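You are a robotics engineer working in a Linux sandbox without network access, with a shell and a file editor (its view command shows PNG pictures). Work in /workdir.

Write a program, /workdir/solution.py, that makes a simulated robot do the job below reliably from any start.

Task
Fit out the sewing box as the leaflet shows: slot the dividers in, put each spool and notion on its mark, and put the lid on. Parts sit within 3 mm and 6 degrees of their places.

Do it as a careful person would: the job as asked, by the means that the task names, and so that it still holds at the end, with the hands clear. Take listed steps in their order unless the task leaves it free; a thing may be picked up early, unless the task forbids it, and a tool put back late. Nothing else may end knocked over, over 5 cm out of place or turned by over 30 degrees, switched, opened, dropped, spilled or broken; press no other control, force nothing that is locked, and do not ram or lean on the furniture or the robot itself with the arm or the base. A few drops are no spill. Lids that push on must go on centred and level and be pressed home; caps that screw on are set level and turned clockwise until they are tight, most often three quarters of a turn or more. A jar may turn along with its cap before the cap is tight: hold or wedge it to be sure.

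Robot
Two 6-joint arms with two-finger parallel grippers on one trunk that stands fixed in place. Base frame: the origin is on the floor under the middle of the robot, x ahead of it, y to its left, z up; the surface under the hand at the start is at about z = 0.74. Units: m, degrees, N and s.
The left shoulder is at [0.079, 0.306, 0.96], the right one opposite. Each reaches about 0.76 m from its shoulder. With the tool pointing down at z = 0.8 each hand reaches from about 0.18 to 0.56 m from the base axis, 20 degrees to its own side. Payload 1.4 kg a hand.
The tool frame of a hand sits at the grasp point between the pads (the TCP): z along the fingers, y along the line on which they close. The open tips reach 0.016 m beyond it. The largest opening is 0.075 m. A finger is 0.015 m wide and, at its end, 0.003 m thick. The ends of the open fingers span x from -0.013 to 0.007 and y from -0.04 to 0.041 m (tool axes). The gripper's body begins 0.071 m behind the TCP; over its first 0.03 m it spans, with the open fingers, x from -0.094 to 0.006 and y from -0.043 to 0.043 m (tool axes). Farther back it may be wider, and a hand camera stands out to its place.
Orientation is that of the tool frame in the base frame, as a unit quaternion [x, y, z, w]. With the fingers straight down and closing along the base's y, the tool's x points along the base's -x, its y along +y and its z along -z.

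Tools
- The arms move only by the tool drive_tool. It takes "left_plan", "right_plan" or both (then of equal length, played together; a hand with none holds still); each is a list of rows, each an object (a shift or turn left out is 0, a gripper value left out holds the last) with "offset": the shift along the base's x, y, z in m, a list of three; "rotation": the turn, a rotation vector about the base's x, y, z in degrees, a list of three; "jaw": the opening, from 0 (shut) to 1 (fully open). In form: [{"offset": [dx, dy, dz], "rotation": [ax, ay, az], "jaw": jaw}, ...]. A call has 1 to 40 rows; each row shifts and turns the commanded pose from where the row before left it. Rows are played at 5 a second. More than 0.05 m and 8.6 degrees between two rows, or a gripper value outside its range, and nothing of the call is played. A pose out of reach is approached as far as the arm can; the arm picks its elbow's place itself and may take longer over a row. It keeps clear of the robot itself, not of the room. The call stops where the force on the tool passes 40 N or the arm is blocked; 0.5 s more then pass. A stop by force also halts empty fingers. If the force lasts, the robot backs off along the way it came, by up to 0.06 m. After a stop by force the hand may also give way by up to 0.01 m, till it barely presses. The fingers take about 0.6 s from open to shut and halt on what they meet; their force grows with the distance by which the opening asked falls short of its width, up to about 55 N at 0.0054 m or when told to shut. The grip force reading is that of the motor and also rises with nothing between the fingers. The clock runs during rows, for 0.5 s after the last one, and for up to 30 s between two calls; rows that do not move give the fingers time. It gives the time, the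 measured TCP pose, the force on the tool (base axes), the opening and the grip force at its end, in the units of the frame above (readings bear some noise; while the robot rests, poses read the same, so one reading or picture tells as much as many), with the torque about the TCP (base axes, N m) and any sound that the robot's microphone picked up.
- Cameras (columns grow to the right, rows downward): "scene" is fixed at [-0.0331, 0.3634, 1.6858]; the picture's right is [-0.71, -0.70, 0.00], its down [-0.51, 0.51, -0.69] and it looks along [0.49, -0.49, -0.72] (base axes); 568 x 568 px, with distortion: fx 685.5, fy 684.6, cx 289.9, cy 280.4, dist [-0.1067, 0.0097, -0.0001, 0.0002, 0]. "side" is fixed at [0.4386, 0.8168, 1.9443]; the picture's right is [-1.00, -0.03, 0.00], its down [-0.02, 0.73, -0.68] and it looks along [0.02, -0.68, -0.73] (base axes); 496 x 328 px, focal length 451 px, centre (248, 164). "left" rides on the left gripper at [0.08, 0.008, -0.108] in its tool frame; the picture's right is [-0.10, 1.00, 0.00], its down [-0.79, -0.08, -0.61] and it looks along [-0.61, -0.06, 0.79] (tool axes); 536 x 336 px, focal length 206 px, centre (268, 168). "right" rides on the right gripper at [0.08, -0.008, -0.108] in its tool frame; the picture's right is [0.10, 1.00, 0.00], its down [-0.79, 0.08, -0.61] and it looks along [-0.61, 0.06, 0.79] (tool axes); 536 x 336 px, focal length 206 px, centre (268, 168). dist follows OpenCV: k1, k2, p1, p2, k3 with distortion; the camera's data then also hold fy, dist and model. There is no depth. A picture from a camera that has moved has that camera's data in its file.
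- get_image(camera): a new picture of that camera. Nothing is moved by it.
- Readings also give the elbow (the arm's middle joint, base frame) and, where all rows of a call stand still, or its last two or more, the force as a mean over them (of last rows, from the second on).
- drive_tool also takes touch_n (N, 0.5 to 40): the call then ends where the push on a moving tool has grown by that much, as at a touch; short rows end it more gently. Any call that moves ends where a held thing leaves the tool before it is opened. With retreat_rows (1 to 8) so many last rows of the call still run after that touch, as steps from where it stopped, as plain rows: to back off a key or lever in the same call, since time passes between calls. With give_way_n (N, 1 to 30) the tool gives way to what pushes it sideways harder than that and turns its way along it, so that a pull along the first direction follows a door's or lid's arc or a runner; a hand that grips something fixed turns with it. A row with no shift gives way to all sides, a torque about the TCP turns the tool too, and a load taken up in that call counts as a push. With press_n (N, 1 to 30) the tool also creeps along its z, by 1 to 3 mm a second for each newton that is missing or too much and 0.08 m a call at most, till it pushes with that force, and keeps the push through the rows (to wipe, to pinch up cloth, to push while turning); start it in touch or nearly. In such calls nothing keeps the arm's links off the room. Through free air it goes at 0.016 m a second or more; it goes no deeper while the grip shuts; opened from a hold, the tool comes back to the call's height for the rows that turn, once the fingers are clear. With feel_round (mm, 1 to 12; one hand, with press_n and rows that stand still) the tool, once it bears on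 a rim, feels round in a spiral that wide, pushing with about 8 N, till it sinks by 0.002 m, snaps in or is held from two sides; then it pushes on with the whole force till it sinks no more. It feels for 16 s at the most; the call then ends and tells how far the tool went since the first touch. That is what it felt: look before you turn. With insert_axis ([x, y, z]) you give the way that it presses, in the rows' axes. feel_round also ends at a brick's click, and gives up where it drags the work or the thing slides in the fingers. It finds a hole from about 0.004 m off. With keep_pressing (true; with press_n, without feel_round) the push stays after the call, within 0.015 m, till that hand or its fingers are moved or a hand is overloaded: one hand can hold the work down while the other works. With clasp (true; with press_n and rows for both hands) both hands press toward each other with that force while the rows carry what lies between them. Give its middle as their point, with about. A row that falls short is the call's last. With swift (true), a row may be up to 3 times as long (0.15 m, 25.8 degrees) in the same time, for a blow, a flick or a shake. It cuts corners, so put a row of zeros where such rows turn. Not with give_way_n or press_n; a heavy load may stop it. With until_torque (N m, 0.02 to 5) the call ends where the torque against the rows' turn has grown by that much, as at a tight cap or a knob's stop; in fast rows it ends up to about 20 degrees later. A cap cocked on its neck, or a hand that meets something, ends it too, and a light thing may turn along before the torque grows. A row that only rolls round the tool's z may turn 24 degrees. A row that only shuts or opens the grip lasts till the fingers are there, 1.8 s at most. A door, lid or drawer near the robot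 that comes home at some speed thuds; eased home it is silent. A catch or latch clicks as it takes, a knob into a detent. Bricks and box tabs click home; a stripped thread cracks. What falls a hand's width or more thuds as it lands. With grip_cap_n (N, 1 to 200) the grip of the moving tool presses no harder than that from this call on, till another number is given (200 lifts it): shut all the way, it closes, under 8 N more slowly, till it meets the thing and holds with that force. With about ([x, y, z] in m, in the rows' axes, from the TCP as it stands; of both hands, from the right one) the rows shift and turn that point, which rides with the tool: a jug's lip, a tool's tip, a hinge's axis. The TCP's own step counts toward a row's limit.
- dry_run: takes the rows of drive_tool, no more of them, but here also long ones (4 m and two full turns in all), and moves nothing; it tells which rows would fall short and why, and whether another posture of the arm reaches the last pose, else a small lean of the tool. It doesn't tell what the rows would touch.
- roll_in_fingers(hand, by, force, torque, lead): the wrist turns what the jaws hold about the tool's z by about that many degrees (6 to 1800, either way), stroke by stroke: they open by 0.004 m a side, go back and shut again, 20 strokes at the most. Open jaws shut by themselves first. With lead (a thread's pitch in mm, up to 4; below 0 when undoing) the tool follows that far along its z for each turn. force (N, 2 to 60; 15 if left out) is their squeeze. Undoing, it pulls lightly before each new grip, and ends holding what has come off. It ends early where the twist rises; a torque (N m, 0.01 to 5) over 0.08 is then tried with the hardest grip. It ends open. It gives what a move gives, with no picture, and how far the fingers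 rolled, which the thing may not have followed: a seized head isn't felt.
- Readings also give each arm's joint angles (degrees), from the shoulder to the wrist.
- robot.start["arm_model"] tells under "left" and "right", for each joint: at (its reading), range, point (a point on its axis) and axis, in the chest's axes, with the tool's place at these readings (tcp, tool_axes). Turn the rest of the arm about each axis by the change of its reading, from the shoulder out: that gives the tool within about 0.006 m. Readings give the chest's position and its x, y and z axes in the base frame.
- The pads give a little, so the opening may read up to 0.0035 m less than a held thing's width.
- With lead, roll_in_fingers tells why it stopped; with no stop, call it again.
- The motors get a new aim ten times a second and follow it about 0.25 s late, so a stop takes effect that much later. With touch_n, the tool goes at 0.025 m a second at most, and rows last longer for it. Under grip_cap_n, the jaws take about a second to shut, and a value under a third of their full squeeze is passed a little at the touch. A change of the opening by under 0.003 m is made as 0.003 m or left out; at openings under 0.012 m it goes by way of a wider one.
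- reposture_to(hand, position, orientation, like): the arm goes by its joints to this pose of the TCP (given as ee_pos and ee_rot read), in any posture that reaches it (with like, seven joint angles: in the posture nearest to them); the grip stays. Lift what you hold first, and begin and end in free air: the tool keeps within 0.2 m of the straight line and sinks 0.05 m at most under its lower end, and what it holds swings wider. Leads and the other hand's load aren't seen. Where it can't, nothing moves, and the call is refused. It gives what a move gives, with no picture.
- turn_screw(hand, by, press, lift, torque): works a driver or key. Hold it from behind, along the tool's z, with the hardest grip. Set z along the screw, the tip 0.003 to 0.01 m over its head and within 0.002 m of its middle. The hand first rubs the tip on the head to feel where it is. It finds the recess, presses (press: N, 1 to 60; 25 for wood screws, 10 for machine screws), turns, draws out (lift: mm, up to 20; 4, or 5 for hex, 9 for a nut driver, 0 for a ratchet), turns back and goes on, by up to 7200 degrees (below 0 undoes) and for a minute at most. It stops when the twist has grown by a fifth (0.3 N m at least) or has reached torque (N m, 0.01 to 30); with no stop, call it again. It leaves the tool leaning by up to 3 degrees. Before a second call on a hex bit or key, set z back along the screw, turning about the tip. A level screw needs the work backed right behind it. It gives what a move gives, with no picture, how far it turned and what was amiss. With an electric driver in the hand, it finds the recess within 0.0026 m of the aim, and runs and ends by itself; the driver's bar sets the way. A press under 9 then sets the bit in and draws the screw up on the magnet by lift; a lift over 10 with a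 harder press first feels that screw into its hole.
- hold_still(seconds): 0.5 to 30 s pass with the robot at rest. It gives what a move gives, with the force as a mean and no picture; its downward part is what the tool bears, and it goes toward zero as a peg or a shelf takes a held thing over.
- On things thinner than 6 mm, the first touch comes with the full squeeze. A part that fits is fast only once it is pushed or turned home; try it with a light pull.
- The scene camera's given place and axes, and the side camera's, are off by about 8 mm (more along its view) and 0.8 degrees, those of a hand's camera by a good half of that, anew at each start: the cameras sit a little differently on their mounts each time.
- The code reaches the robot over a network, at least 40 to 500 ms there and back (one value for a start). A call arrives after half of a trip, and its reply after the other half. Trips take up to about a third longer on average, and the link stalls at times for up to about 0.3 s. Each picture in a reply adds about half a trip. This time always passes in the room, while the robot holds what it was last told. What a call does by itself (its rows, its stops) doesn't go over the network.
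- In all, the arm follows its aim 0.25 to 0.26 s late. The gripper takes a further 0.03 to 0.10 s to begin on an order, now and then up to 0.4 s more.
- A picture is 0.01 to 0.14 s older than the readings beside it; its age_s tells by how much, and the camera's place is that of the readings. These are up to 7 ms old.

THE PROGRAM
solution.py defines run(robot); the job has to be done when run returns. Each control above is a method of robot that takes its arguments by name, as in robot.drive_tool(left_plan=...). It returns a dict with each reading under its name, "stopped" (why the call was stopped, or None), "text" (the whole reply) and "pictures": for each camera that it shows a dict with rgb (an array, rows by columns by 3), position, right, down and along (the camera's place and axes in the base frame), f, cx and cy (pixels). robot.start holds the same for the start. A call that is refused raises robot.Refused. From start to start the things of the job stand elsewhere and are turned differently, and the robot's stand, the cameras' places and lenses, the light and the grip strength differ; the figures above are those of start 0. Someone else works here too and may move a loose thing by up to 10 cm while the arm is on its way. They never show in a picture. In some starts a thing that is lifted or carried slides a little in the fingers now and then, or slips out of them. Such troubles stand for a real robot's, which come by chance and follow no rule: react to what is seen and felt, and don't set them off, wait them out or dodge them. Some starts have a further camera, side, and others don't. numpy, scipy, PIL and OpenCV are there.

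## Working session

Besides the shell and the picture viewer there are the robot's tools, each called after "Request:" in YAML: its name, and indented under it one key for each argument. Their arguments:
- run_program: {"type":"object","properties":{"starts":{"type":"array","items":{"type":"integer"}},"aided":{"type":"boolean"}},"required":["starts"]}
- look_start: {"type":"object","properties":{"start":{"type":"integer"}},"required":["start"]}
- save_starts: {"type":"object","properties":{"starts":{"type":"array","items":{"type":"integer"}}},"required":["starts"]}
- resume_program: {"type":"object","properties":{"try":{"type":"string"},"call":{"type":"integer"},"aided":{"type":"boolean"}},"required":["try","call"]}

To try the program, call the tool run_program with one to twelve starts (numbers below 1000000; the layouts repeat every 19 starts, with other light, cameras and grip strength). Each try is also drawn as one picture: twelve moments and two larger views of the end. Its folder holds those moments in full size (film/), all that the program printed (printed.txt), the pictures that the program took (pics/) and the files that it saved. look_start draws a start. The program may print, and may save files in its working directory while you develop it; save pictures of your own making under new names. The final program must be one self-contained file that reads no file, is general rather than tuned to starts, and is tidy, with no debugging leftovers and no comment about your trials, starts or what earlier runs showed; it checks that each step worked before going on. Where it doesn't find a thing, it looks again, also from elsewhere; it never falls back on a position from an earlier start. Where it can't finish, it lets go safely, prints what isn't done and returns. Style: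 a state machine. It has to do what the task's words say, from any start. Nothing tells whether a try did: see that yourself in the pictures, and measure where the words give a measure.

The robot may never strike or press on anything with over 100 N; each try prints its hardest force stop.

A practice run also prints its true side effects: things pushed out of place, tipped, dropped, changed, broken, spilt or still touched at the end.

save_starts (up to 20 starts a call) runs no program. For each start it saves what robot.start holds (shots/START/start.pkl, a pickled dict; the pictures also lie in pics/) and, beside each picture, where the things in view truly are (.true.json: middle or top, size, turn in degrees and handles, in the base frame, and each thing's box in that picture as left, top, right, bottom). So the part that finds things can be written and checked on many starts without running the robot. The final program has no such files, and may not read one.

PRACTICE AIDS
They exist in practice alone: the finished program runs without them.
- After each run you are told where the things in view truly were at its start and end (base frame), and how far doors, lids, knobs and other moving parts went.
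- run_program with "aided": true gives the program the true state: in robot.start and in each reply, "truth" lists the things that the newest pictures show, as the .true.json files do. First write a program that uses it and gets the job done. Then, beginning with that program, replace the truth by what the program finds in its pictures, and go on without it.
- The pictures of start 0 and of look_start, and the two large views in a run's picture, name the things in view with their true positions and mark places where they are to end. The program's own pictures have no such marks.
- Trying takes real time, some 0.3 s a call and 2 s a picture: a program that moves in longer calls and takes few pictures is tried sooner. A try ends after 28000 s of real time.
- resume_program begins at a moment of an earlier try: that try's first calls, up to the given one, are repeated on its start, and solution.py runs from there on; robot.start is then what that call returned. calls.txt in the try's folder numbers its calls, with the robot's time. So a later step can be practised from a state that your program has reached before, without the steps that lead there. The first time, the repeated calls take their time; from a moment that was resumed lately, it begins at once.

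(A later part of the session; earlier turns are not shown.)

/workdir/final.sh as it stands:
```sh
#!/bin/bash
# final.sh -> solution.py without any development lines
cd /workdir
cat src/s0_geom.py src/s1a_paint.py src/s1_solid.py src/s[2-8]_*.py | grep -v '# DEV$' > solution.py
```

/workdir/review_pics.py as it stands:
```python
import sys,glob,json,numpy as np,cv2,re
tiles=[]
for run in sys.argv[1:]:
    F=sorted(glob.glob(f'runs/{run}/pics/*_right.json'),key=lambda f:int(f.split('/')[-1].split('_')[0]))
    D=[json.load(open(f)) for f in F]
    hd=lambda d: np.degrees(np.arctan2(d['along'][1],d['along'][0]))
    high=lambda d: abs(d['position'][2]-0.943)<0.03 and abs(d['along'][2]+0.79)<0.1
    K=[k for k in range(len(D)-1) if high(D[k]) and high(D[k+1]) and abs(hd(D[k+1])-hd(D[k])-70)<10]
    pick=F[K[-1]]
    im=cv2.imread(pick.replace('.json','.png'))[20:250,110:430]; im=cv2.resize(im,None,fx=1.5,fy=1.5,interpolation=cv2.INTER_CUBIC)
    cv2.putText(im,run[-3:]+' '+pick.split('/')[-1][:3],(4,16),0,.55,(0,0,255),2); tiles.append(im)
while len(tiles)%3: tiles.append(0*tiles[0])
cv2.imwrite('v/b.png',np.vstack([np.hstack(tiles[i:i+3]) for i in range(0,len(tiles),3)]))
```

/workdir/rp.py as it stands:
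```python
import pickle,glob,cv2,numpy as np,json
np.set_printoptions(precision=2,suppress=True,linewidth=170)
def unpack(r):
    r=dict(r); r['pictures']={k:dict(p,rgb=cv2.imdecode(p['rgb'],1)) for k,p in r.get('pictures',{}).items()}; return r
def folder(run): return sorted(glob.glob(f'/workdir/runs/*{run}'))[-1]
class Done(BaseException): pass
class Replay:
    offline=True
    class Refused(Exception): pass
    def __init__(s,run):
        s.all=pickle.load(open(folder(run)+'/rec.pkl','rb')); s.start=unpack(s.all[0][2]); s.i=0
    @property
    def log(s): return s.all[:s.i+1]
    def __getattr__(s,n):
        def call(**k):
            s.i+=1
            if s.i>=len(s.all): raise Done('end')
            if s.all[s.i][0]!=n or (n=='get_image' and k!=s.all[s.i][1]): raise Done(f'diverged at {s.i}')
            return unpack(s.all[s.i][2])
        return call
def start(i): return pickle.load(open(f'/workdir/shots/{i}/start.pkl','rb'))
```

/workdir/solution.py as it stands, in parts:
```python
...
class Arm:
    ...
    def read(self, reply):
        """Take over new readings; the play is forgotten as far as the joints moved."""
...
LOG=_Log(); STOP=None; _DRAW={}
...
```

Request:
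run_program:
  starts: [221,226,227]
  aided: true

```text
start 221: the program ran to its end; ended at 682 s after 291 calls; force stops 0; side effects: none; picture: runs/038_start221/film.png
truly, at the start (base frame, m): sewing box middle [0.583, -0.142, 0.766], turned 81.0 degrees; long divider middle [0.588, 0.16, 0.766], turned 0.0 degrees; short divider middle [0.588, 0.202, 0.766], turned 0.0 degrees; short divider middle [0.588, 0.244, 0.766], turned 0.0 degrees; teal wooden spool middle [0.4, -0.114, 0.77], turned -1.0 degrees; blue wooden spool middle [0.488, 0.035, 0.77], turned 0.0 degrees; pink wooden spool middle [0.361, 0.217, 0.754], turned 88.0 degrees; yellow wooden spool middle [0.445, -0.061, 0.77], turned 25.0 degrees; brass thimble middle [0.332, -0.002, 0.752], turned 120.0 degrees; needle case middle [0.35, -0.181, 0.763], turned -112.0 degrees; red pincushion middle [0.457, 0.353, 0.769], turned 31.0 degrees; rolled measuring tape middle [0.282, -0.104, 0.749], turned 121.0 degrees; safety pin tin middle [0.333, 0.115, 0.761], turned 169.0 degrees; sewing box lid middle [0.543, -0.399, 0.776], turned 7.0 degrees; green project board middle [0.548, -0.028, 0.744], turned -90.0 degrees; divider holder middle [0.588, 0.202, 0.754], turned -90.0 degrees
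truly, at the end (base frame, m): sewing box middle [0.31, 0.059, 0.758], turned 90.0 degrees; long divider middle [0.31, 0.059, 0.76], turned -90.0 degrees; short divider middle [0.31, 0.023, 0.76], turned 0.0 degrees; short divider middle [0.31, 0.094, 0.76], turned 0.0 degrees; teal wooden spool middle [0.4, -0.114, 0.77], turned -1.0 degrees; blue wooden spool middle [0.488, 0.035, 0.77], turned 0.0 degrees; pink wooden spool middle [0.361, 0.217, 0.754], turned 88.0 degrees; yellow wooden spool middle [0.445, -0.061, 0.77], turned 25.0 degrees; brass thimble middle [0.325, -0.242, 0.752], turned 85.0 degrees; needle case middle [0.35, -0.181, 0.763], turned -112.0 degrees; red pincushion middle [0.457, 0.353, 0.769], turned 31.0 degrees; rolled measuring tape middle [0.282, -0.104, 0.749], turned 121.0 degrees; safety pin tin middle [0.345, 0.299, 0.762], turned -161.0 degrees; sewing box lid middle [0.543, -0.399, 0.776], turned 7.0 degrees; green project board middle [0.548, -0.028, 0.744], turned -90.0 degrees; divider holder middle [0.588, 0.203, 0.754], turned -90.0 degrees
The long divider slipped out of the fingers.
The first short divider slipped out of the fingers.
The second short divider slipped out of the fingers.

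start 226: the program ran to its end; ended at 704 s after 324 calls; force stops 0; side effects: none; picture: runs/038_start226/film.png
truly, at the start (base frame, m): sewing box middle [0.637, -0.139, 0.766], turned -172.0 degrees; long divider middle [0.638, 0.01, 0.766], turned 0.0 degrees; short divider middle [0.638, 0.052, 0.766], turned 0.0 degrees; short divider middle [0.638, 0.094, 0.766], turned 0.0 degrees; teal wooden spool middle [0.414, -0.265, 0.754], turned -91.0 degrees; blue wooden spool middle [0.446, -0.15, 0.77], turned 76.0 degrees; pink wooden spool middle [0.402, -0.014, 0.754], turned -92.0 degrees; yellow wooden spool middle [0.47, 0.147, 0.77], turned 11.0 degrees; brass thimble middle [0.382, -0.338, 0.752], turned -32.0 degrees; needle case middle [0.508, -0.292, 0.771], turned 11.0 degrees; red pincushion middle [0.509, 0.239, 0.765], turned -108.0 degrees; rolled measuring tape middle [0.343, -0.02, 0.749], turned 50.0 degrees; safety pin tin middle [0.498, -0.466, 0.769], turned -48.0 degrees; sewing box lid middle [0.643, -0.572, 0.776], turned 73.0 degrees; green project board middle [0.598, -0.178, 0.744], turned -90.0 degrees; caddy middle [0.51, 0.606, 0.771], turned -90.0 degrees
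truly, at the end (base frame, m): sewing box middle [0.334, 0.0, 0.758], turned -90.0 degrees; long divider middle [0.334, 0.0, 0.76], turned 90.0 degrees; short divider middle [0.334, 0.036, 0.76], turned -1.0 degrees; short divider middle [0.334, -0.035, 0.76], turned 0.0 degrees; teal wooden spool middle [0.414, -0.265, 0.754], turned -91.0 degrees; blue wooden spool middle [0.446, -0.15, 0.77], turned 76.0 degrees; pink wooden spool middle [0.346, 0.178, 0.762], turned 0.0 degrees; yellow wooden spool middle [0.47, 0.147, 0.77], turned 11.0 degrees; brass thimble middle [0.382, -0.338, 0.752], turned -32.0 degrees; needle case middle [0.508, -0.292, 0.771], turned 11.0 degrees; red pincushion middle [0.509, 0.239, 0.765], turned -108.0 degrees; rolled measuring tape middle [0.344, -0.181, 0.749], turned 57.0 degrees; safety pin tin middle [0.498, -0.466, 0.769], turned -48.0 degrees; sewing box lid middle [0.643, -0.572, 0.776], turned 73.0 degrees; green project board middle [0.598, -0.178, 0.744], turned -90.0 degrees; divider holder middle [0.638, 0.053, 0.754], turned -90.0 degrees
The long divider slipped out of the fingers.
The first short divider slipped out of the fingers.
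The second short divider slipped out of the fingers.

start 227: the program ran to its end; ended at 1011 s after 456 calls; force stops 0; side effects: none; picture: runs/038_start227/film.png
truly, at the start (base frame, m): sewing box middle [0.638, -0.078, 0.766], turned -90.0 degrees; long divider middle [0.638, 0.11, 0.766], turned 0.0 degrees; short divider middle [0.638, 0.152, 0.766], turned 0.0 degrees; short divider middle [0.638, 0.194, 0.766], turned 0.0 degrees; teal wooden spool middle [0.36, -0.08, 0.762], turned -20.0 degrees; blue wooden spool middle [0.489, 0.276, 0.77], turned 71.0 degrees; pink wooden spool middle [0.504, 0.351, 0.762], turned 96.0 degrees; yellow wooden spool middle [0.414, 0.075, 0.754], turned -89.0 degrees; brass thimble middle [0.537, 0.053, 0.76], turned -156.0 degrees; needle case middle [0.455, 0.124, 0.771], turned 132.0 degrees; red pincushion middle [0.382, 0.183, 0.761], turned -171.0 degrees; rolled measuring tape middle [0.457, -0.082, 0.757], turned -38.0 degrees; safety pin tin middle [0.37, -0.278, 0.761], turned -121.0 degrees; sewing box lid middle [0.617, -0.356, 0.776], turned -80.0 degrees; green project board middle [0.598, -0.078, 0.744], turned -90.0 degrees; divider holder middle [0.638, 0.152, 0.754], turned -90.0 degrees
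truly, at the end (base frame, m): sewing box middle [0.301, 0.002, 0.758], turned 90.0 degrees; long divider middle [0.301, 0.002, 0.76], turned 90.0 degrees; short divider middle [0.301, -0.034, 0.76], turned 0.0 degrees; short divider middle [0.301, 0.037, 0.76], turned 1.0 degrees; teal wooden spool middle [0.363, -0.18, 0.762], turned -21.0 degrees; blue wooden spool middle [0.489, 0.276, 0.77], turned 71.0 degrees; pink wooden spool middle [0.504, 0.351, 0.762], turned 96.0 degrees; yellow wooden spool middle [0.414, 0.075, 0.754], turned -89.0 degrees; brass thimble middle [0.537, 0.053, 0.76], turned -156.0 degrees; needle case middle [0.455, 0.124, 0.771], turned 132.0 degrees; red pincushion middle [0.382, 0.183, 0.761], turned -171.0 degrees; rolled measuring tape middle [0.284, -0.18, 0.749], turned -42.0 degrees; safety pin tin middle [0.37, -0.278, 0.761], turned -121.0 degrees; sewing box lid middle [0.617, -0.356, 0.776], turned -80.0 degrees; green project board middle [0.598, -0.078, 0.744], turned -90.0 degrees; divider holder middle [0.642, 0.145, 0.754], turned -86.0 degrees
The long divider slipped out of the fingers.
The first short divider slipped out of the fingers.
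The second short divider slipped out of the fingers.
```

```bash
cd /workdir; python bdiv.py 038_start221 038_start226 038_start227 | cut -c1-600
```

```text
== 038_start221

long d D|SEARCH| T575,172,775 y-10 t0 B[573.6 173.9 775.5] 170 1 122AGCuILRk|154(first)AGC
first  D|SEARCH| T B[551.3 214.3 775.7] 2 1 191AGCuILRk|222(secon)AGC
second D|SEARCH| T571,246,775 y-9 t0 B[569.4 247.3 775.9] 171 1 259AGCuILRk|
== 038_start226

long d D|SEARCH| T617,-5,775 y5 t0 B[618.1 -2.8 775.4] 6 1 123AGCuILRk|x159(first)AGC
first  D|SEARCH| T602,38,775 y4 t1 B[602.1 40. 775.6] 4 0 198AGCuILRk|237(secon)AGC
second D|SEARCH| T605,84,763 y0 t90 B[608. 86.2 762.3] 1 89 274AGCHCuILRk|
== 038_start227

long d D|SEARCH| T633,125,763 y-1 t90;638,154,766 y0 t15 B[635.4 125.5 763.1] -2 90 161AGCHCuILRk|x217(first)AGC
first  D|SEARCH| T B[611.5 170.2 775.1] 172 1 x253AGCSrGCuILRk|x299(secon)AGC
second D|SEARCH| T635,235,750 y1 t90 B[631.8 229.9 757.5] -178 96 x336AG|SEARCHf|x365AGCSRk|390AGCHCSrGCuILRk|
```

```bash
cd /workdir; cp -r src old/src_draft9; ./final.sh; awk 'length>110{print FILENAME":"FNR": "length}' solution.py; python - <<'E'
import ast,re
s=open('/workdir/solution.py').read(); t=ast.parse(s)
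names=[n.name for n in ast.walk(t) if isinstance(n,(ast.FunctionDef,ast.ClassDef))]+[x.id for n in t.body if isinstance(n,ast.Assign) for y in n.targets for x in ast.walk(y) if isinstance(x,ast.Name)]
print([n for n in set(names) if len(re.findall(r'\b'+n+r'\b',s))<2])
import builtins
defined=set(names)|set(dir(builtins))|{'np','cv2','copy','enum','itertools','Counter','namedtuple','block_diag','ConvexHull','Rotation'}|{n.id for n in ast.walk(t) if isinstance(n,ast.Name) and isinstance(n.ctx,ast.Store)}|{a.arg for a in ast.walk(t) if isinstance(a,ast.arg)}|{'fault'}
print({n.id for n in ast.walk(t) if isinstance(n,ast.Name)}-defined)
E
diff old/final_035.py solution.py; grep -c "DEV\|LOG(" solution.py; md5sum solution.py
```

```text
['approach', 'check', 'hand_over', 'survey', 'review', 'line_up', 'ease_in', 'finish', 'dropped', 'choose', 'set_down']
set()
1271c1271
<         """Take pictures and update what they show; things that seem to have gone are sought."""
---
>         """Take pictures and update what they show."""
1272a1273,1277
>         self.update(views, arms, focus)
>         return views
> 
>     def update(self, views, arms, focus):
>         """Fit all that is known to some arms' pictures; things that seem to have gone are sought."""
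1281c1286
<                 return views
---
>                 return
1290d1294
<         return views
1508c1512
<             for width, extra in zip(widths, (0, 0, 2)):
---
>             for width, extra in zip(widths, (0, 0.15, 2)):
1698,1699c1702,1703
<     def is_blocked(self, thing, others):
<         """Whether one of some other round things lies in a thing's seat."""
---
>     def in_seat(self, thing):
>         """The other round things that lie where a thing is to go."""
1701,1702c1705,1706
<         return any(thing.solid.distance(carry(into_seat @ other.pose(), other.solid.points)).min() < -3
<                    for other in others if other in self.scene.small and other in self.scene.known())
---
>         return [other for other in self.scene.known() if other in self.scene.small and other is not thing
>                 and thing.solid.distance(carry(into_seat @ other.pose(), other.solid.points)).min() < -3]
1767a1772,1773
>         elif thing is not scene.lid and (blocking := self.in_seat(thing)):
>             return self.step_for(blocking[0], False)
1893c1899
<         self.given_up = []
---
>         self.postponed, self.given_up = [], []
2062a2069,2079
>     def put_off(self, thing):
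>         """Leave a thing until the others of its kind are in the box; the second time, for good."""
>         kinds = self.scene.dividers[1:], self.scene.small
>         peers = [other for kind in kinds for other in self.todo[1:] if thing in kind and other in kind]
>         if peers and thing not in self.postponed:
>             self.postponed.append(thing)
>             self.todo.insert(self.todo.index(peers[-1]), self.todo.pop(0))
>             del self.attempts[thing], self.searches[thing]
>         else:
>             self.given_up.append(thing)
> 
2104,2105c2121
<         self.given_up += [thing for thing in self.todo
<                           if thing not in scene.known() or planner.is_blocked(thing, self.given_up)]
---
>         self.given_up += [thing for thing in self.todo if thing not in scene.known()]
2122c2138
<             self.given_up.append(thing)
---
>             self.put_off(thing)
2133c2149,2150
<             fit(scene.belief, views, scene.known(), scene.known() + scene.fingers, (6, 4, 2))
---
>             # What has fallen may have knocked the box or the rack aside.
>             scene.update(views, self.rig.arms, (scene.box, scene.rack))
0
2f21867d529c8e451778d98710224434  solution.py
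```

Request:
run_program:
  starts: [240,241,242,243,244,245,246,247,248,249]

```text
start 240: the program ran to its end; ended at 1237 s after 586 calls; force stops 0; side effects: none; picture: runs/039_start240/film.png
truly, at the start (base frame, m): sewing box middle [0.583, -0.142, 0.766], turned 81.0 degrees; long divider middle [0.588, 0.16, 0.766], turned 0.0 degrees; short divider middle [0.588, 0.202, 0.766], turned 0.0 degrees; short divider middle [0.588, 0.244, 0.766], turned 0.0 degrees; teal wooden spool middle [0.4, -0.114, 0.77], turned -1.0 degrees; blue wooden spool middle [0.488, 0.035, 0.77], turned 0.0 degrees; pink wooden spool middle [0.361, 0.217, 0.754], turned 88.0 degrees; yellow wooden spool middle [0.445, -0.061, 0.77], turned 25.0 degrees; brass thimble middle [0.332, -0.002, 0.752], turned 120.0 degrees; needle case middle [0.35, -0.181, 0.763], turned -112.0 degrees; red pincushion middle [0.457, 0.353, 0.769], turned 31.0 degrees; rolled measuring tape middle [0.282, -0.104, 0.749], turned 121.0 degrees; safety pin tin middle [0.333, 0.115, 0.761], turned 169.0 degrees; sewing box lid middle [0.543, -0.399, 0.776], turned 7.0 degrees; green project board middle [0.548, -0.028, 0.744], turned -90.0 degrees; divider holder middle [0.588, 0.202, 0.754], turned -90.0 degrees
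truly, at the end (base frame, m): sewing box middle [0.307, 0.06, 0.758], turned 90.0 degrees; long divider middle [0.307, 0.06, 0.76], turned -90.0 degrees; short divider middle [0.307, 0.025, 0.76], turned 0.0 degrees; short divider middle [0.306, 0.096, 0.76], turned 0.0 degrees; teal wooden spool middle [0.273, -0.027, 0.768], turned 60.0 degrees; blue wooden spool middle [0.273, 0.006, 0.768], turned -59.0 degrees; pink wooden spool middle [0.272, 0.044, 0.768], turned 72.0 degrees; yellow wooden spool middle [0.273, 0.077, 0.768], turned 77.0 degrees; needle case middle [0.272, 0.147, 0.769], turned -62.0 degrees; red pincushion middle [0.341, -0.011, 0.767], turned 15.0 degrees; rolled measuring tape middle [0.34, 0.06, 0.755], turned -172.0 degrees; safety pin tin middle [0.341, 0.132, 0.767], turned 173.0 degrees; sewing box lid middle [0.307, 0.061, 0.794], turned 90.0 degrees; divider holder middle [0.588, 0.204, 0.754], turned -90.0 degrees
The sewing box is fitted out and closed.

start 241: the program ran to its end; ended at 1104 s after 545 calls; force stops 0; side effects: none; picture: runs/039_start241/film.png
truly, at the start (base frame, m): sewing box middle [0.64, -0.299, 0.766], turned 91.0 degrees; long divider middle [0.638, -0.04, 0.766], turned 0.0 degrees; short divider middle [0.638, 0.002, 0.766], turned 0.0 degrees; short divider middle [0.638, 0.044, 0.766], turned 0.0 degrees; teal wooden spool middle [0.402, -0.004, 0.754], turned -83.0 degrees; blue wooden spool middle [0.341, -0.177, 0.762], turned 143.0 degrees; pink wooden spool middle [0.467, 0.078, 0.77], turned -132.0 degrees; yellow wooden spool middle [0.542, 0.2, 0.754], turned -8.0 degrees; brass thimble middle [0.397, -0.169, 0.752], turned 68.0 degrees; needle case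 middle [0.413, -0.329, 0.763], turned 53.0 degrees; red pincushion middle [0.514, -0.107, 0.769], turned 128.0 degrees; rolled measuring tape middle [0.416, -0.244, 0.749], turned 78.0 degrees; safety pin tin middle [0.449, -0.456, 0.769], turned 2.0 degrees; sewing box lid middle [0.592, -0.585, 0.776], turned -105.0 degrees; caddy middle [0.51, 0.556, 0.771], turned -90.0 degrees; green project board middle [0.598, -0.228, 0.744], turned -90.0 degrees
truly, at the end (base frame, m): sewing box middle [0.331, 0.001, 0.758], turned 90.0 degrees; long divider middle [0.331, 0.002, 0.76], turned 90.0 degrees; short divider middle [0.331, -0.034, 0.76], turned 0.0 degrees; short divider middle [0.332, 0.037, 0.76], turned 0.0 degrees; teal wooden spool middle [0.297, -0.086, 0.768], turned -159.0 degrees; blue wooden spool middle [0.297, -0.054, 0.768], turned -150.0 degrees; needle case middle [0.297, 0.088, 0.769], turned 120.0 degrees; red pincushion middle [0.366, -0.07, 0.767], turned 104.0 degrees; rolled measuring tape middle [0.365, 0.002, 0.755], turned 62.0 degrees; safety pin tin middle [0.364, 0.072, 0.767], turned 59.0 degrees; sewing box lid middle [0.332, 0.002, 0.794], turned 90.0 degrees; caddy middle [0.51, 0.556, 0.771], turned -90.0 degrees; green project board middle [0.598, -0.228, 0.744], turned -90.0 degrees
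The sewing box is fitted out and closed.

start 242: the program ran to its end; ended at 1180 s after 613 calls; force stops 0; side effects: none; picture: runs/039_start242/film.png
truly, at the start (base frame, m): sewing box middle [0.591, -0.108, 0.766], turned -90.0 degrees; long divider middle [0.59, 0.08, 0.766], turned 0.0 degrees; short divider middle [0.59, 0.122, 0.766], turned 0.0 degrees; short divider middle [0.59, 0.164, 0.766], turned 0.0 degrees; teal wooden spool middle [0.35, -0.178, 0.762], turned 131.0 degrees; blue wooden spool middle [0.468, 0.174, 0.77], turned 151.0 degrees; pink wooden spool middle [0.263, 0.086, 0.762], turned -100.0 degrees; yellow wooden spool middle [0.404, 0.006, 0.77], turned 163.0 degrees; brass thimble middle [0.348, -0.095, 0.752], turned 113.0 degrees; needle case middle [0.488, -0.004, 0.771], turned -173.0 degrees; red pincushion middle [0.381, 0.123, 0.766], turned 102.0 degrees; rolled measuring tape middle [0.291, -0.171, 0.749], turned 87.0 degrees; safety pin tin middle [0.438, -0.225, 0.769], turned -24.0 degrees; sewing box lid middle [0.504, -0.455, 0.776], turned -171.0 degrees; green project board middle [0.551, -0.108, 0.744], turned -90.0 degrees; caddy middle [0.46, 0.656, 0.771], turned -90.0 degrees
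truly, at the end (base frame, m): sewing box middle [0.297, 0.002, 0.758], turned -90.0 degrees; long divider middle [0.297, 0.002, 0.76], turned -90.0 degrees; short divider middle [0.297, 0.038, 0.76], turned 0.0 degrees; short divider middle [0.297, -0.033, 0.76], turned 0.0 degrees; blue wooden spool middle [0.331, 0.058, 0.768], turned 73.0 degrees; pink wooden spool middle [0.332, 0.019, 0.768], turned -122.0 degrees; yellow wooden spool middle [0.331, -0.015, 0.768], turned 115.0 degrees; needle case middle [0.332, -0.084, 0.769], turned 155.0 degrees; red pincushion middle [0.263, 0.074, 0.767], turned 144.0 degrees; rolled measuring tape middle [0.264, 0.002, 0.755], turned 139.0 degrees; safety pin tin middle [0.265, -0.068, 0.767], turned 12.0 degrees; sewing box lid middle [0.298, 0.003, 0.794], turned -90.0 degrees; caddy middle [0.46, 0.656, 0.771], turned -90.0 degrees; green project board middle [0.551, -0.108, 0.744], turned -90.0 degrees
The sewing box is fitted out and closed.

start 243: the program ran to its end; ended at 1150 s after 543 calls; force stops 0; side effects: none; picture: runs/039_start243/film.png
truly, at the start (base frame, m): sewing box middle [0.638, -0.128, 0.766], turned -90.0 degrees; long divider middle [0.638, 0.06, 0.766], turned 0.0 degrees; short divider middle [0.638, 0.102, 0.766], turned 0.0 degrees; short divider middle [0.638, 0.144, 0.766], turned 0.0 degrees; teal wooden spool middle [0.415, -0.28, 0.762], turned 53.0 degrees; blue wooden spool middle [0.5, 0.31, 0.754], turned -172.0 degrees; pink wooden spool middle [0.459, 0.072, 0.77], turned -113.0 degrees; yellow wooden spool middle [0.32, 0.022, 0.762], turned 169.0 degrees; brass thimble middle [0.52, 0.025, 0.76], turned 78.0 degrees; needle case middle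 [0.391, 0.06, 0.763], turned -131.0 degrees; red pincushion middle [0.49, 0.22, 0.769], turned 36.0 degrees; rolled measuring tape middle [0.433, -0.094, 0.755], turned -115.0 degrees; safety pin tin middle [0.422, -0.025, 0.765], turned -135.0 degrees; sewing box lid middle [0.626, -0.484, 0.776], turned -25.0 degrees; green project board middle [0.598, -0.128, 0.744], turned -90.0 degrees; divider holder middle [0.638, 0.102, 0.754], turned -90.0 degrees
truly, at the end (base frame, m): sewing box middle [0.304, -0.001, 0.758], turned -90.0 degrees; long divider middle [0.304, -0.001, 0.76], turned -90.0 degrees; short divider middle [0.305, 0.035, 0.76], turned 0.0 degrees; short divider middle [0.304, -0.037, 0.76], turned 0.0 degrees; blue wooden spool middle [0.338, 0.054, 0.768], turned -148.0 degrees; pink wooden spool middle [0.339, 0.015, 0.768], turned -172.0 degrees; yellow wooden spool middle [0.339, -0.017, 0.768], turned 111.0 degrees; red pincushion middle [0.272, 0.072, 0.767], turned -38.0 degrees; rolled measuring tape middle [0.271, -0.001, 0.755], turned -56.0 degrees; safety pin tin middle [0.27, -0.072, 0.767], turned -179.0 degrees; sewing box lid middle [0.305, -0.001, 0.794], turned 90.0 degrees; caddy middle [0.51, 0.656, 0.771], turned -90.0 degrees
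The sewing box is fitted out and closed.

start 244: the program ran to its end; ended at 1116 s after 556 calls; force stops 0; side effects: none; picture: runs/039_start244/film.png
truly, at the start (base frame, m): sewing box middle [0.589, -0.121, 0.766], turned -91.0 degrees; long divider middle [0.592, 0.067, 0.766], turned -1.0 degrees; short divider middle [0.593, 0.109, 0.766], turned -1.0 degrees; short divider middle [0.593, 0.151, 0.766], turned -1.0 degrees; teal wooden spool middle [0.434, 0.08, 0.77], turned 149.0 degrees; blue wooden spool middle [0.413, 0.01, 0.77], turned -77.0 degrees; pink wooden spool middle [0.453, -0.16, 0.77], turned 24.0 degrees; yellow wooden spool middle [0.33, -0.124, 0.762], turned 97.0 degrees; brass thimble middle [0.491, -0.077, 0.76], turned -160.0 degrees; needle case middle [0.371, -0.059, 0.748], turned 90.0 degrees; red pincushion middle [0.436, 0.257, 0.769], turned 75.0 degrees; rolled measuring tape middle [0.389, -0.177, 0.757], turned 28.0 degrees; safety pin tin middle [0.349, -0.363, 0.759], turned -96.0 degrees; sewing box lid middle [0.542, -0.49, 0.776], turned 98.0 degrees; green project board middle [0.549, -0.121, 0.744], turned -91.0 degrees; caddy middle [0.46, 0.656, 0.771], turned -90.0 degrees
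truly, at the end (base frame, m): sewing box middle [0.303, 0.029, 0.758], turned -90.0 degrees; long divider middle [0.303, 0.029, 0.76], turned -90.0 degrees; short divider middle [0.303, 0.065, 0.76], turned 0.0 degrees; short divider middle [0.302, -0.007, 0.76], turned 0.0 degrees; teal wooden spool middle [0.337, 0.117, 0.768], turned -170.0 degrees; blue wooden spool middle [0.337, 0.084, 0.768], turned -35.0 degrees; pink wooden spool middle [0.337, 0.046, 0.768], turned 88.0 degrees; yellow wooden spool middle [0.337, 0.014, 0.768], turned 142.0 degrees; brass thimble middle [0.337, -0.026, 0.758], turned -103.0 degrees; needle case middle [0.336, -0.058, 0.769], turned 52.0 degrees; red pincushion middle [0.27, 0.1, 0.767], turned 84.0 degrees; rolled measuring tape middle [0.269, 0.029, 0.755], turned 103.0 degrees; safety pin tin middle [0.269, -0.041, 0.767], turned 117.0 degrees; sewing box lid middle [0.303, 0.03, 0.794], turned 90.0 degrees; caddy middle [0.46, 0.656, 0.771], turned -90.0 degrees; green project board middle [0.549, -0.121, 0.744], turned -91.0 degrees
The pin tin slipped out of the fingers.
The measuring tape slipped out of the fingers.
The sewing box is fitted out and closed.

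start 245: the program ran to its end; ended at 1104 s after 532 calls; force stops 0; side effects: none; picture: runs/039_start245/film.png
truly, at the start (base frame, m): sewing box middle [0.637, -0.139, 0.766], turned -172.0 degrees; long divider middle [0.638, 0.01, 0.766], turned 0.0 degrees; short divider middle [0.638, 0.052, 0.766], turned 0.0 degrees; short divider middle [0.638, 0.094, 0.766], turned 0.0 degrees; teal wooden spool middle [0.414, -0.265, 0.754], turned -91.0 degrees; blue wooden spool middle [0.446, -0.15, 0.77], turned 76.0 degrees; pink wooden spool middle [0.402, -0.014, 0.754], turned -92.0 degrees; yellow wooden spool middle [0.47, 0.147, 0.77], turned 11.0 degrees; brass thimble middle [0.382, -0.338, 0.752], turned -32.0 degrees; needle case middle [0.508, -0.292, 0.771], turned 11.0 degrees; red pincushion middle [0.509, 0.239, 0.765], turned -108.0 degrees; rolled measuring tape middle [0.343, -0.02, 0.749], turned 50.0 degrees; safety pin tin middle [0.498, -0.466, 0.769], turned -48.0 degrees; sewing box lid middle [0.643, -0.572, 0.776], turned 73.0 degrees; green project board middle [0.598, -0.178, 0.744], turned -90.0 degrees; caddy middle [0.51, 0.606, 0.771], turned -90.0 degrees
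truly, at the end (base frame, m): sewing box middle [0.329, -0.004, 0.758], turned -91.0 degrees; long divider middle [0.329, -0.004, 0.76], turned -91.0 degrees; short divider middle [0.329, 0.032, 0.76], turned -1.0 degrees; short divider middle [0.329, -0.04, 0.76], turned -1.0 degrees; teal wooden spool middle [0.364, 0.083, 0.768], turned -100.0 degrees; blue wooden spool middle [0.364, 0.05, 0.768], turned 151.0 degrees; needle case middle [0.362, -0.092, 0.769], turned 67.0 degrees; safety pin tin middle [0.295, -0.074, 0.767], turned 16.0 degrees; sewing box lid middle [0.33, -0.003, 0.794], turned -90.0 degrees; caddy middle [0.51, 0.606, 0.771], turned -90.0 degrees; green project board middle [0.598, -0.178, 0.744], turned -90.0 degrees
The sewing box is fitted out and closed.

start 246: the program ran to its end; ended at 1288 s after 603 calls; force stops 0; side effects: none; picture: runs/039_start246/film.png
truly, at the start (base frame, m): sewing box middle [0.638, -0.078, 0.766], turned -90.0 degrees; long divider middle [0.638, 0.11, 0.766], turned 0.0 degrees; short divider middle [0.638, 0.152, 0.766], turned 0.0 degrees; short divider middle [0.638, 0.194, 0.766], turned 0.0 degrees; teal wooden spool middle [0.36, -0.08, 0.762], turned -20.0 degrees; blue wooden spool middle [0.489, 0.276, 0.77], turned 71.0 degrees; pink wooden spool middle [0.504, 0.351, 0.762], turned 96.0 degrees; yellow wooden spool middle [0.414, 0.075, 0.754], turned -89.0 degrees; brass thimble middle [0.537, 0.053, 0.76], turned -156.0 degrees; needle case middle [0.455, 0.124, 0.771], turned 132.0 degrees; red pincushion middle [0.382, 0.183, 0.761], turned -171.0 degrees; rolled measuring tape middle [0.457, -0.082, 0.757], turned -38.0 degrees; safety pin tin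 middle [0.37, -0.278, 0.761], turned -121.0 degrees; sewing box lid middle [0.617, -0.356, 0.776], turned -80.0 degrees; green project board middle [0.598, -0.078, 0.744], turned -90.0 degrees; divider holder middle [0.638, 0.152, 0.754], turned -90.0 degrees
truly, at the end (base frame, m): sewing box middle [0.3, 0.007, 0.758], turned 90.0 degrees; long divider middle [0.3, 0.007, 0.76], turned -90.0 degrees; short divider middle [0.3, -0.029, 0.76], turned 0.0 degrees; short divider middle [0.3, 0.042, 0.76], turned 0.0 degrees; teal wooden spool middle [0.267, -0.082, 0.768], turned 51.0 degrees; blue wooden spool middle [0.266, -0.049, 0.768], turned -7.0 degrees; pink wooden spool middle [0.267, -0.01, 0.768], turned 0.0 degrees; yellow wooden spool middle [0.267, 0.023, 0.768], turned -75.0 degrees; brass thimble middle [0.266, 0.063, 0.758], turned 137.0 degrees; needle case middle [0.266, 0.094, 0.769], turned 76.0 degrees; red pincushion middle [0.336, -0.066, 0.767], turned -160.0 degrees; safety pin tin middle [0.334, 0.078, 0.767], turned -77.0 degrees; sewing box lid middle [0.3, 0.006, 0.794], turned 90.0 degrees
The sewing box is fitted out and closed.

start 247: the program ran to its end; ended at 1093 s after 501 calls; force stops 0; side effects: none; picture: runs/039_start247/film.png
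truly, at the start (base frame, m): sewing box middle [0.622, -0.313, 0.766], turned 93.0 degrees; long divider middle [0.638, -0.04, 0.766], turned 0.0 degrees; short divider middle [0.638, 0.002, 0.766], turned 0.0 degrees; short divider middle [0.638, 0.044, 0.766], turned 0.0 degrees; teal wooden spool middle [0.452, -0.135, 0.77], turned 177.0 degrees; blue wooden spool middle [0.414, -0.019, 0.754], turned 90.0 degrees; pink wooden spool middle [0.515, 0.059, 0.77], turned -110.0 degrees; yellow wooden spool middle [0.328, -0.293, 0.762], turned 59.0 degrees; brass thimble middle [0.498, -0.097, 0.76], turned -151.0 degrees; needle case middle [0.408, -0.144, 0.763], turned 60.0 degrees; red pincushion middle [0.424, 0.06, 0.765], turned 82.0 degrees; rolled measuring tape middle [0.435, -0.303, 0.755], turned -90.0 degrees; safety pin tin middle [0.477, -0.492, 0.769], turned 65.0 degrees; sewing box lid middle [0.633, -0.528, 0.776], turned 0.0 degrees; caddy middle [0.51, 0.556, 0.771], turned -90.0 degrees; green project board middle [0.598, -0.228, 0.744], turned -90.0 degrees
truly, at the end (base frame, m): sewing box middle [0.306, 0.001, 0.758], turned -90.0 degrees; long divider middle [0.306, 0.001, 0.76], turned 90.0 degrees; short divider middle [0.305, 0.037, 0.76], turned 0.0 degrees; short divider middle [0.306, -0.035, 0.76], turned 0.0 degrees; teal wooden spool middle [0.34, 0.089, 0.768], turned -114.0 degrees; blue wooden spool middle [0.339, 0.056, 0.768], turned -126.0 degrees; pink wooden spool middle [0.34, 0.017, 0.768], turned -176.0 degrees; yellow wooden spool middle [0.341, -0.015, 0.768], turned 131.0 degrees; needle case middle [0.34, -0.087, 0.769], turned 113.0 degrees; red pincushion middle [0.272, 0.071, 0.767], turned 111.0 degrees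; rolled measuring tape middle [0.272, 0.002, 0.755], turned -1.0 degrees; safety pin tin middle [0.273, -0.069, 0.767], turned 173.0 degrees; sewing box lid middle [0.306, 0.001, 0.794], turned 90.0 degrees; caddy middle [0.51, 0.556, 0.771], turned -90.0 degrees; green project board middle [0.598, -0.228, 0.744], turned -90.0 degrees
The sewing box is fitted out and closed.

start 248: the program ran to its end; ended at 1218 s after 598 calls; force stops 0; side effects: none; picture: runs/039_start248/film.png
truly, at the start (base frame, m): sewing box middle [0.585, -0.075, 0.766], turned 98.0 degrees; long divider middle [0.588, 0.16, 0.766], turned 0.0 degrees; short divider middle [0.588, 0.202, 0.766], turned 0.0 degrees; short divider middle [0.588, 0.244, 0.766], turned 0.0 degrees; teal wooden spool middle [0.344, -0.182, 0.762], turned 175.0 degrees; blue wooden spool middle [0.466, 0.28, 0.77], turned 17.0 degrees; pink wooden spool middle [0.313, 0.098, 0.762], turned 116.0 degrees; yellow wooden spool middle [0.41, -0.114, 0.77], turned -134.0 degrees; brass thimble middle [0.421, 0.065, 0.76], turned 135.0 degrees; needle case middle [0.429, -0.234, 0.771], turned -165.0 degrees; red pincushion middle [0.372, 0.296, 0.765], turned -157.0 degrees; rolled measuring tape middle [0.366, 0.033, 0.749], turned 88.0 degrees; safety pin tin middle [0.312, -0.099, 0.761], turned 32.0 degrees; sewing box lid middle [0.591, -0.35, 0.776], turned -105.0 degrees; green project board middle [0.548, -0.028, 0.744], turned -90.0 degrees
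truly, at the end (base frame, m): sewing box middle [0.304, 0.005, 0.758], turned -89.0 degrees; long divider middle [0.304, 0.005, 0.76], turned -89.0 degrees; short divider middle [0.303, 0.04, 0.76], turned 1.0 degrees; short divider middle [0.304, -0.031, 0.76], turned 1.0 degrees; teal wooden spool middle [0.337, 0.093, 0.768], turned -105.0 degrees; blue wooden spool middle [0.337, 0.06, 0.768], turned -64.0 degrees; pink wooden spool middle [0.338, 0.022, 0.768], turned 133.0 degrees; yellow wooden spool middle [0.338, -0.011, 0.768], turned -74.0 degrees; brass thimble middle [0.338, -0.051, 0.758], turned 94.0 degrees; red pincushion middle [0.269, 0.075, 0.767], turned -145.0 degrees; rolled measuring tape middle [0.271, 0.005, 0.755], turned -69.0 degrees; safety pin tin middle [0.271, -0.066, 0.767], turned 35.0 degrees; sewing box lid middle [0.303, 0.005, 0.794], turned -89.0 degrees; divider holder middle [0.588, 0.203, 0.754], turned -90.0 degrees
The sewing box is fitted out and closed.

start 249: the program ran to its end; ended at 962 s after 442 calls; force stops 0; side effects: none; picture: runs/039_start249/film.png
truly, at the start (base frame, m): sewing box middle [0.588, -0.128, 0.766], turned -90.0 degrees; long divider middle [0.588, 0.06, 0.766], turned 0.0 degrees; short divider middle [0.588, 0.102, 0.766], turned 0.0 degrees; short divider middle [0.588, 0.144, 0.766], turned 0.0 degrees; teal wooden spool middle [0.329, -0.16, 0.762], turned 108.0 degrees; blue wooden spool middle [0.344, 0.256, 0.762], turned 148.0 degrees; pink wooden spool middle [0.481, 0.259, 0.77], turned 69.0 degrees; yellow wooden spool middle [0.484, -0.106, 0.77], turned -110.0 degrees; brass thimble middle [0.456, -0.339, 0.76], turned -2.0 degrees; needle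 case middle [0.486, 0.105, 0.771], turned -145.0 degrees; red pincushion middle [0.414, 0.157, 0.769], turned 30.0 degrees; rolled measuring tape middle [0.389, -0.162, 0.757], turned 152.0 degrees; safety pin tin middle [0.407, -0.342, 0.769], turned -118.0 degrees; sewing box lid middle [0.626, -0.499, 0.775], turned -175.0 degrees; green project board middle [0.548, -0.128, 0.744], turned -90.0 degrees; divider holder middle [0.588, 0.102, 0.754], turned -90.0 degrees
truly, at the end (base frame, m): sewing box middle [0.309, 0.0, 0.758], turned -90.0 degrees; long divider middle [0.309, 0.0, 0.76], turned -90.0 degrees; short divider middle [0.309, 0.036, 0.76], turned 0.0 degrees; short divider middle [0.309, -0.036, 0.76], turned 0.0 degrees; teal wooden spool middle [0.344, 0.088, 0.768], turned 167.0 degrees; blue wooden spool middle [0.344, 0.055, 0.768], turned 82.0 degrees; yellow wooden spool middle [0.343, -0.016, 0.768], turned -67.0 degrees; brass thimble middle [0.343, -0.056, 0.758], turned 92.0 degrees; needle case middle [0.343, -0.087, 0.769], turned 171.0 degrees; red pincushion middle [0.277, 0.072, 0.767], turned 51.0 degrees; rolled measuring tape middle [0.276, 0.0, 0.755], turned -132.0 degrees; safety pin tin middle [0.275, -0.07, 0.767], turned -85.0 degrees; sewing box lid middle [0.309, 0.001, 0.794], turned -90.0 degrees; caddy middle [0.46, 0.656, 0.771], turned -90.0 degrees; green project board middle [0.548, -0.128, 0.744], turned -90.0 degrees
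The sewing box is fitted out and closed.
```

```bash
cd /workdir; md5sum solution.py runs/039_start240/solution.py; python review_pics.py 039_start24{0,1,2,3,4,5,6,7,8,9} && echo ok; grep -n "^class View" -A28 solution.py; grep -n "^class Arm" -A100 solution.py | grep -A12 "def pose(\|def joints_for\|def forget_play"; grep -n "def start" -A6 rp.py
```

```text
2f21867d529c8e451778d98710224434  solution.py
2f21867d529c8e451778d98710224434  runs/039_start240/solution.py
645:class View:
646-    """One picture from a hand camera, with the arms' readings beside it."""
647-
648-    def __init__(self, picture, arm, arms):
649-        self.arm = arm
650-        self.postures = {a: (a.joints, a.width) for a in arms}
651-        self.rgb = picture['rgb'].astype(np.float32)
652-        self.linear = (self.rgb / 255) ** 2.2
653-        self.focal = picture['f']
654-        self.centre = np.array([picture['cx'], picture['cy']]) - 0.5
655-        self.size = np.array(self.rgb.shape[1::-1])
656-        self.wobble = np.zeros(6)
657-        self.cast = None
658-        self.stage([])
659-
660-    def stage(self, things):
661-        """Place the camera, the hands and the things as they are now believed to be."""
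662-        self.tools = {arm: arm.pose(joints) for arm, (joints, _) in self.postures.items()}
663-        self.pose = self.tools[self.arm] @ self.arm.mount @ nudge(self.wobble)
664-        self.placed = {thing: (thing.solid, self.pose_of(thing)) for thing in things}
665-        self.backdrop = None
666-        for arm, (_, width) in self.postures.items():
667-            parts = arm.gripper(self.tools[arm], width)
668-            for k, part in enumerate(parts[:-1] if arm is self.arm else parts):
669-                self.placed[arm, k] = part
670-
671-    def pose_of(self, thing):
672-        if thing is None or thing in self.tools:
673-            return self.tools.get(thing, np.eye(4))
525-    def forget_play(self, keep=np.zeros(6), scale=1.0):
526-        """Keep only a share of what is known of each joint's play, which grows under a load."""
527-        play = self.PLAY * (scale if self.held is None else max(scale, self.held.heft))
528-        cov = self.belief.cov
529-        cov[self.play, :] *= keep[:, None]
530-        cov[:, self.play] *= keep
531-        self.belief.loosen(self.play, np.diag((1 - keep ** 2) * play ** 2))
532-        self.errors = self.errors * np.r_[np.ones(10), keep, np.ones(8)]
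533-
534-    def correct(self, step):
535-        self.errors = self.errors + step[:-6]
536-        self.mount = self.mount @ nudge(step[-6:])
537-
--
551-    def pose(self, joints=None):
552-        """The true pose of the tool."""
553-        joints = self.joints if joints is None else joints
554-        angles, twist = self.bending(joints)
555-        return nudge(twist @ self.errors) @ chain(self.shoulder, joints + angles @ self.errors)[0]
556-
557-    def tool_twists(self, joints):
558-        """Base-frame twists of the tool per error in the belief."""
559-        angles, twist = self.bending(joints)
560-        _, points, axes = chain(self.shoulder, joints + angles @ self.errors)
561-        out = np.zeros((6, len(self.belief.cov)))
562-        out[:, self.slot][:, :-6] = np.c_[np.cross(points, axes), axes].T @ angles + twist
563-        return out
--
565-    def joints_for(self, pose, rounds=3):
566-        """The readings at which the tool truly has this pose, or None."""
567-        angles, twist = self.bending(self.joints)
568-        for left in range(rounds, 0, -1):
569-            true = solve_joints(self.shoulder, inverse(nudge(twist @ self.errors)) @ pose)
570-            if true is None:
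571-                return None
572-            joints = true - angles @ self.errors
21:def start(i): return pickle.load(open(f'/workdir/shots/{i}/start.pkl','rb'))Traceback (most recent call last):
  File "/workdir/review_pics.py", line 9, in <module>
    pick=F[K[-1]]
           ~^^^^
IndexError: list index out of range
```

View /workdir/v/b.png

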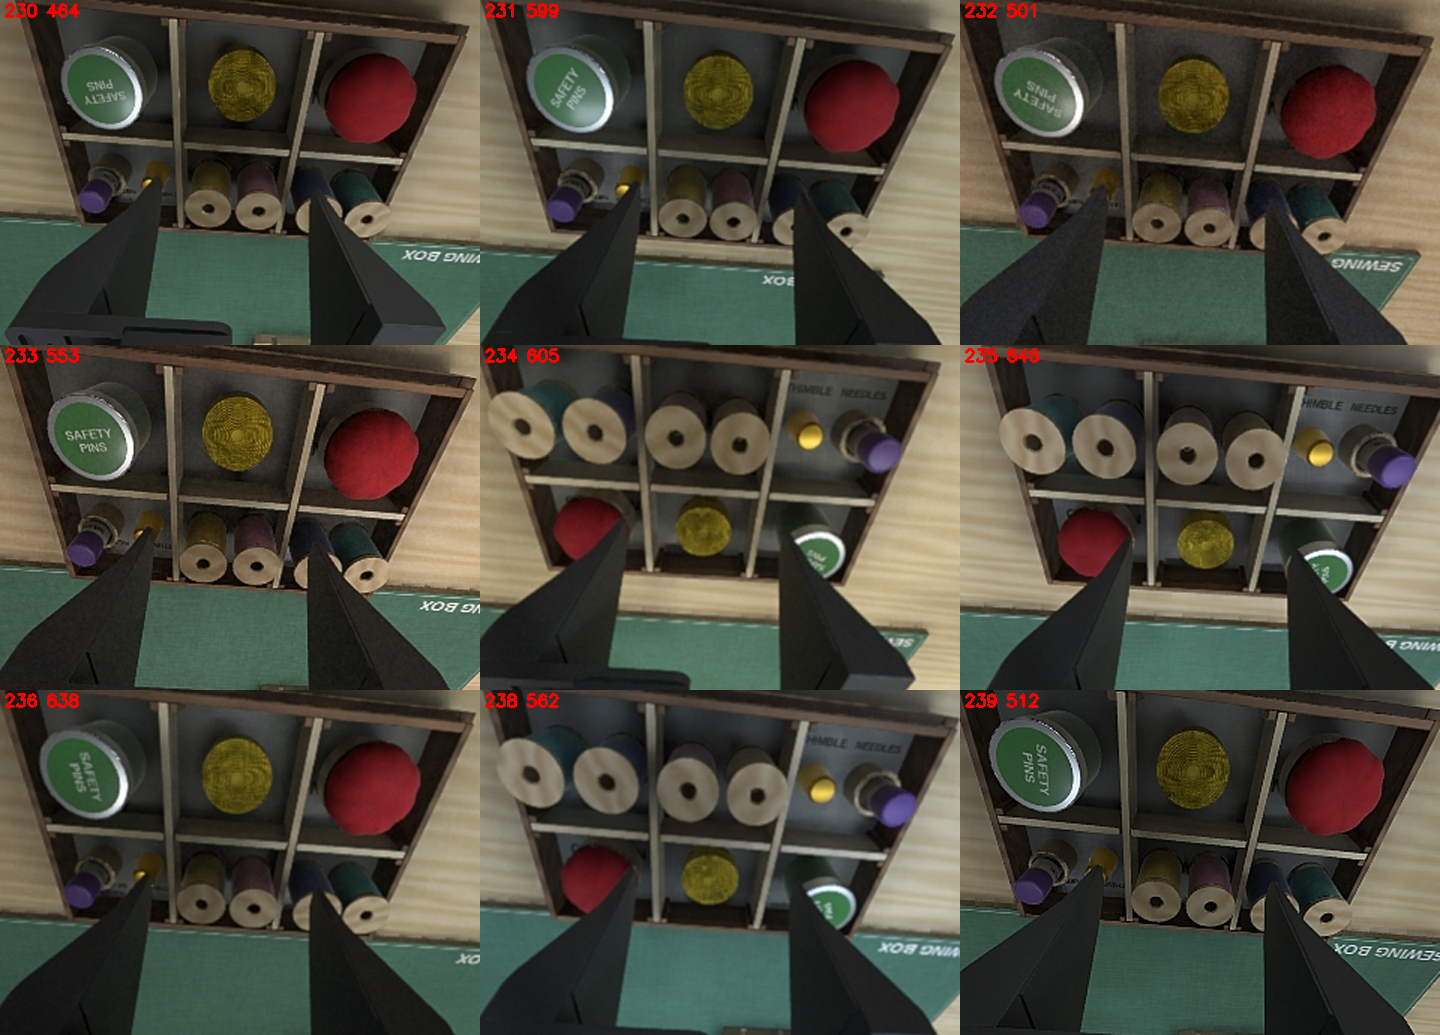

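```bash
cd /workdir && md5sum solution.py runs/039_*/solution.py | head -3; cat review_pics.py; ls runs | tail -15; ls runs/039_start240 | head -20
```

```text
2f21867d529c8e451778d98710224434  solution.py
2f21867d529c8e451778d98710224434  runs/039_start240/solution.py
2f21867d529c8e451778d98710224434  runs/039_start241/solution.py
import sys,glob,json,numpy as np,cv2,re
tiles=[]
for run in sys.argv[1:]:
    F=sorted(glob.glob(f'runs/{run}/pics/*_right.json'),key=lambda f:int(f.split('/')[-1].split('_')[0]))
    D=[json.load(open(f)) for f in F]
    hd=lambda d: np.degrees(np.arctan2(d['along'][1],d['along'][0]))
    high=lambda d: abs(d['position'][2]-0.943)<0.03 and abs(d['along'][2]+0.79)<0.1
    K=[k for k in range(len(D)-1) if high(D[k]) and high(D[k+1]) and abs(hd(D[k+1])-hd(D[k])-70)<10]
    pick=F[K[-1]]
    im=cv2.imread(pick.replace('.json','.png'))[20:250,110:430]; im=cv2.resize(im,None,fx=1.5,fy=1.5,interpolation=cv2.INTER_CUBIC)
    cv2.putText(im,run[-3:]+' '+pick.split('/')[-1][:3],(4,16),0,.55,(0,0,255),2); tiles.append(im)
while len(tiles)%3: tiles.append(0*tiles[0])
cv2.imwrite('v/b.png',np.vstack([np.hstack(tiles[i:i+3]) for i in range(0,len(tiles),3)]))
037_start231
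037_start237
038_start221
038_start226
038_start227
039_start240
039_start241
039_start242
039_start243
039_start244
039_start245
039_start246
039_start247
039_start248
039_start249
calls.txt
film
film.png
pics
printed.txt
solution.py
```

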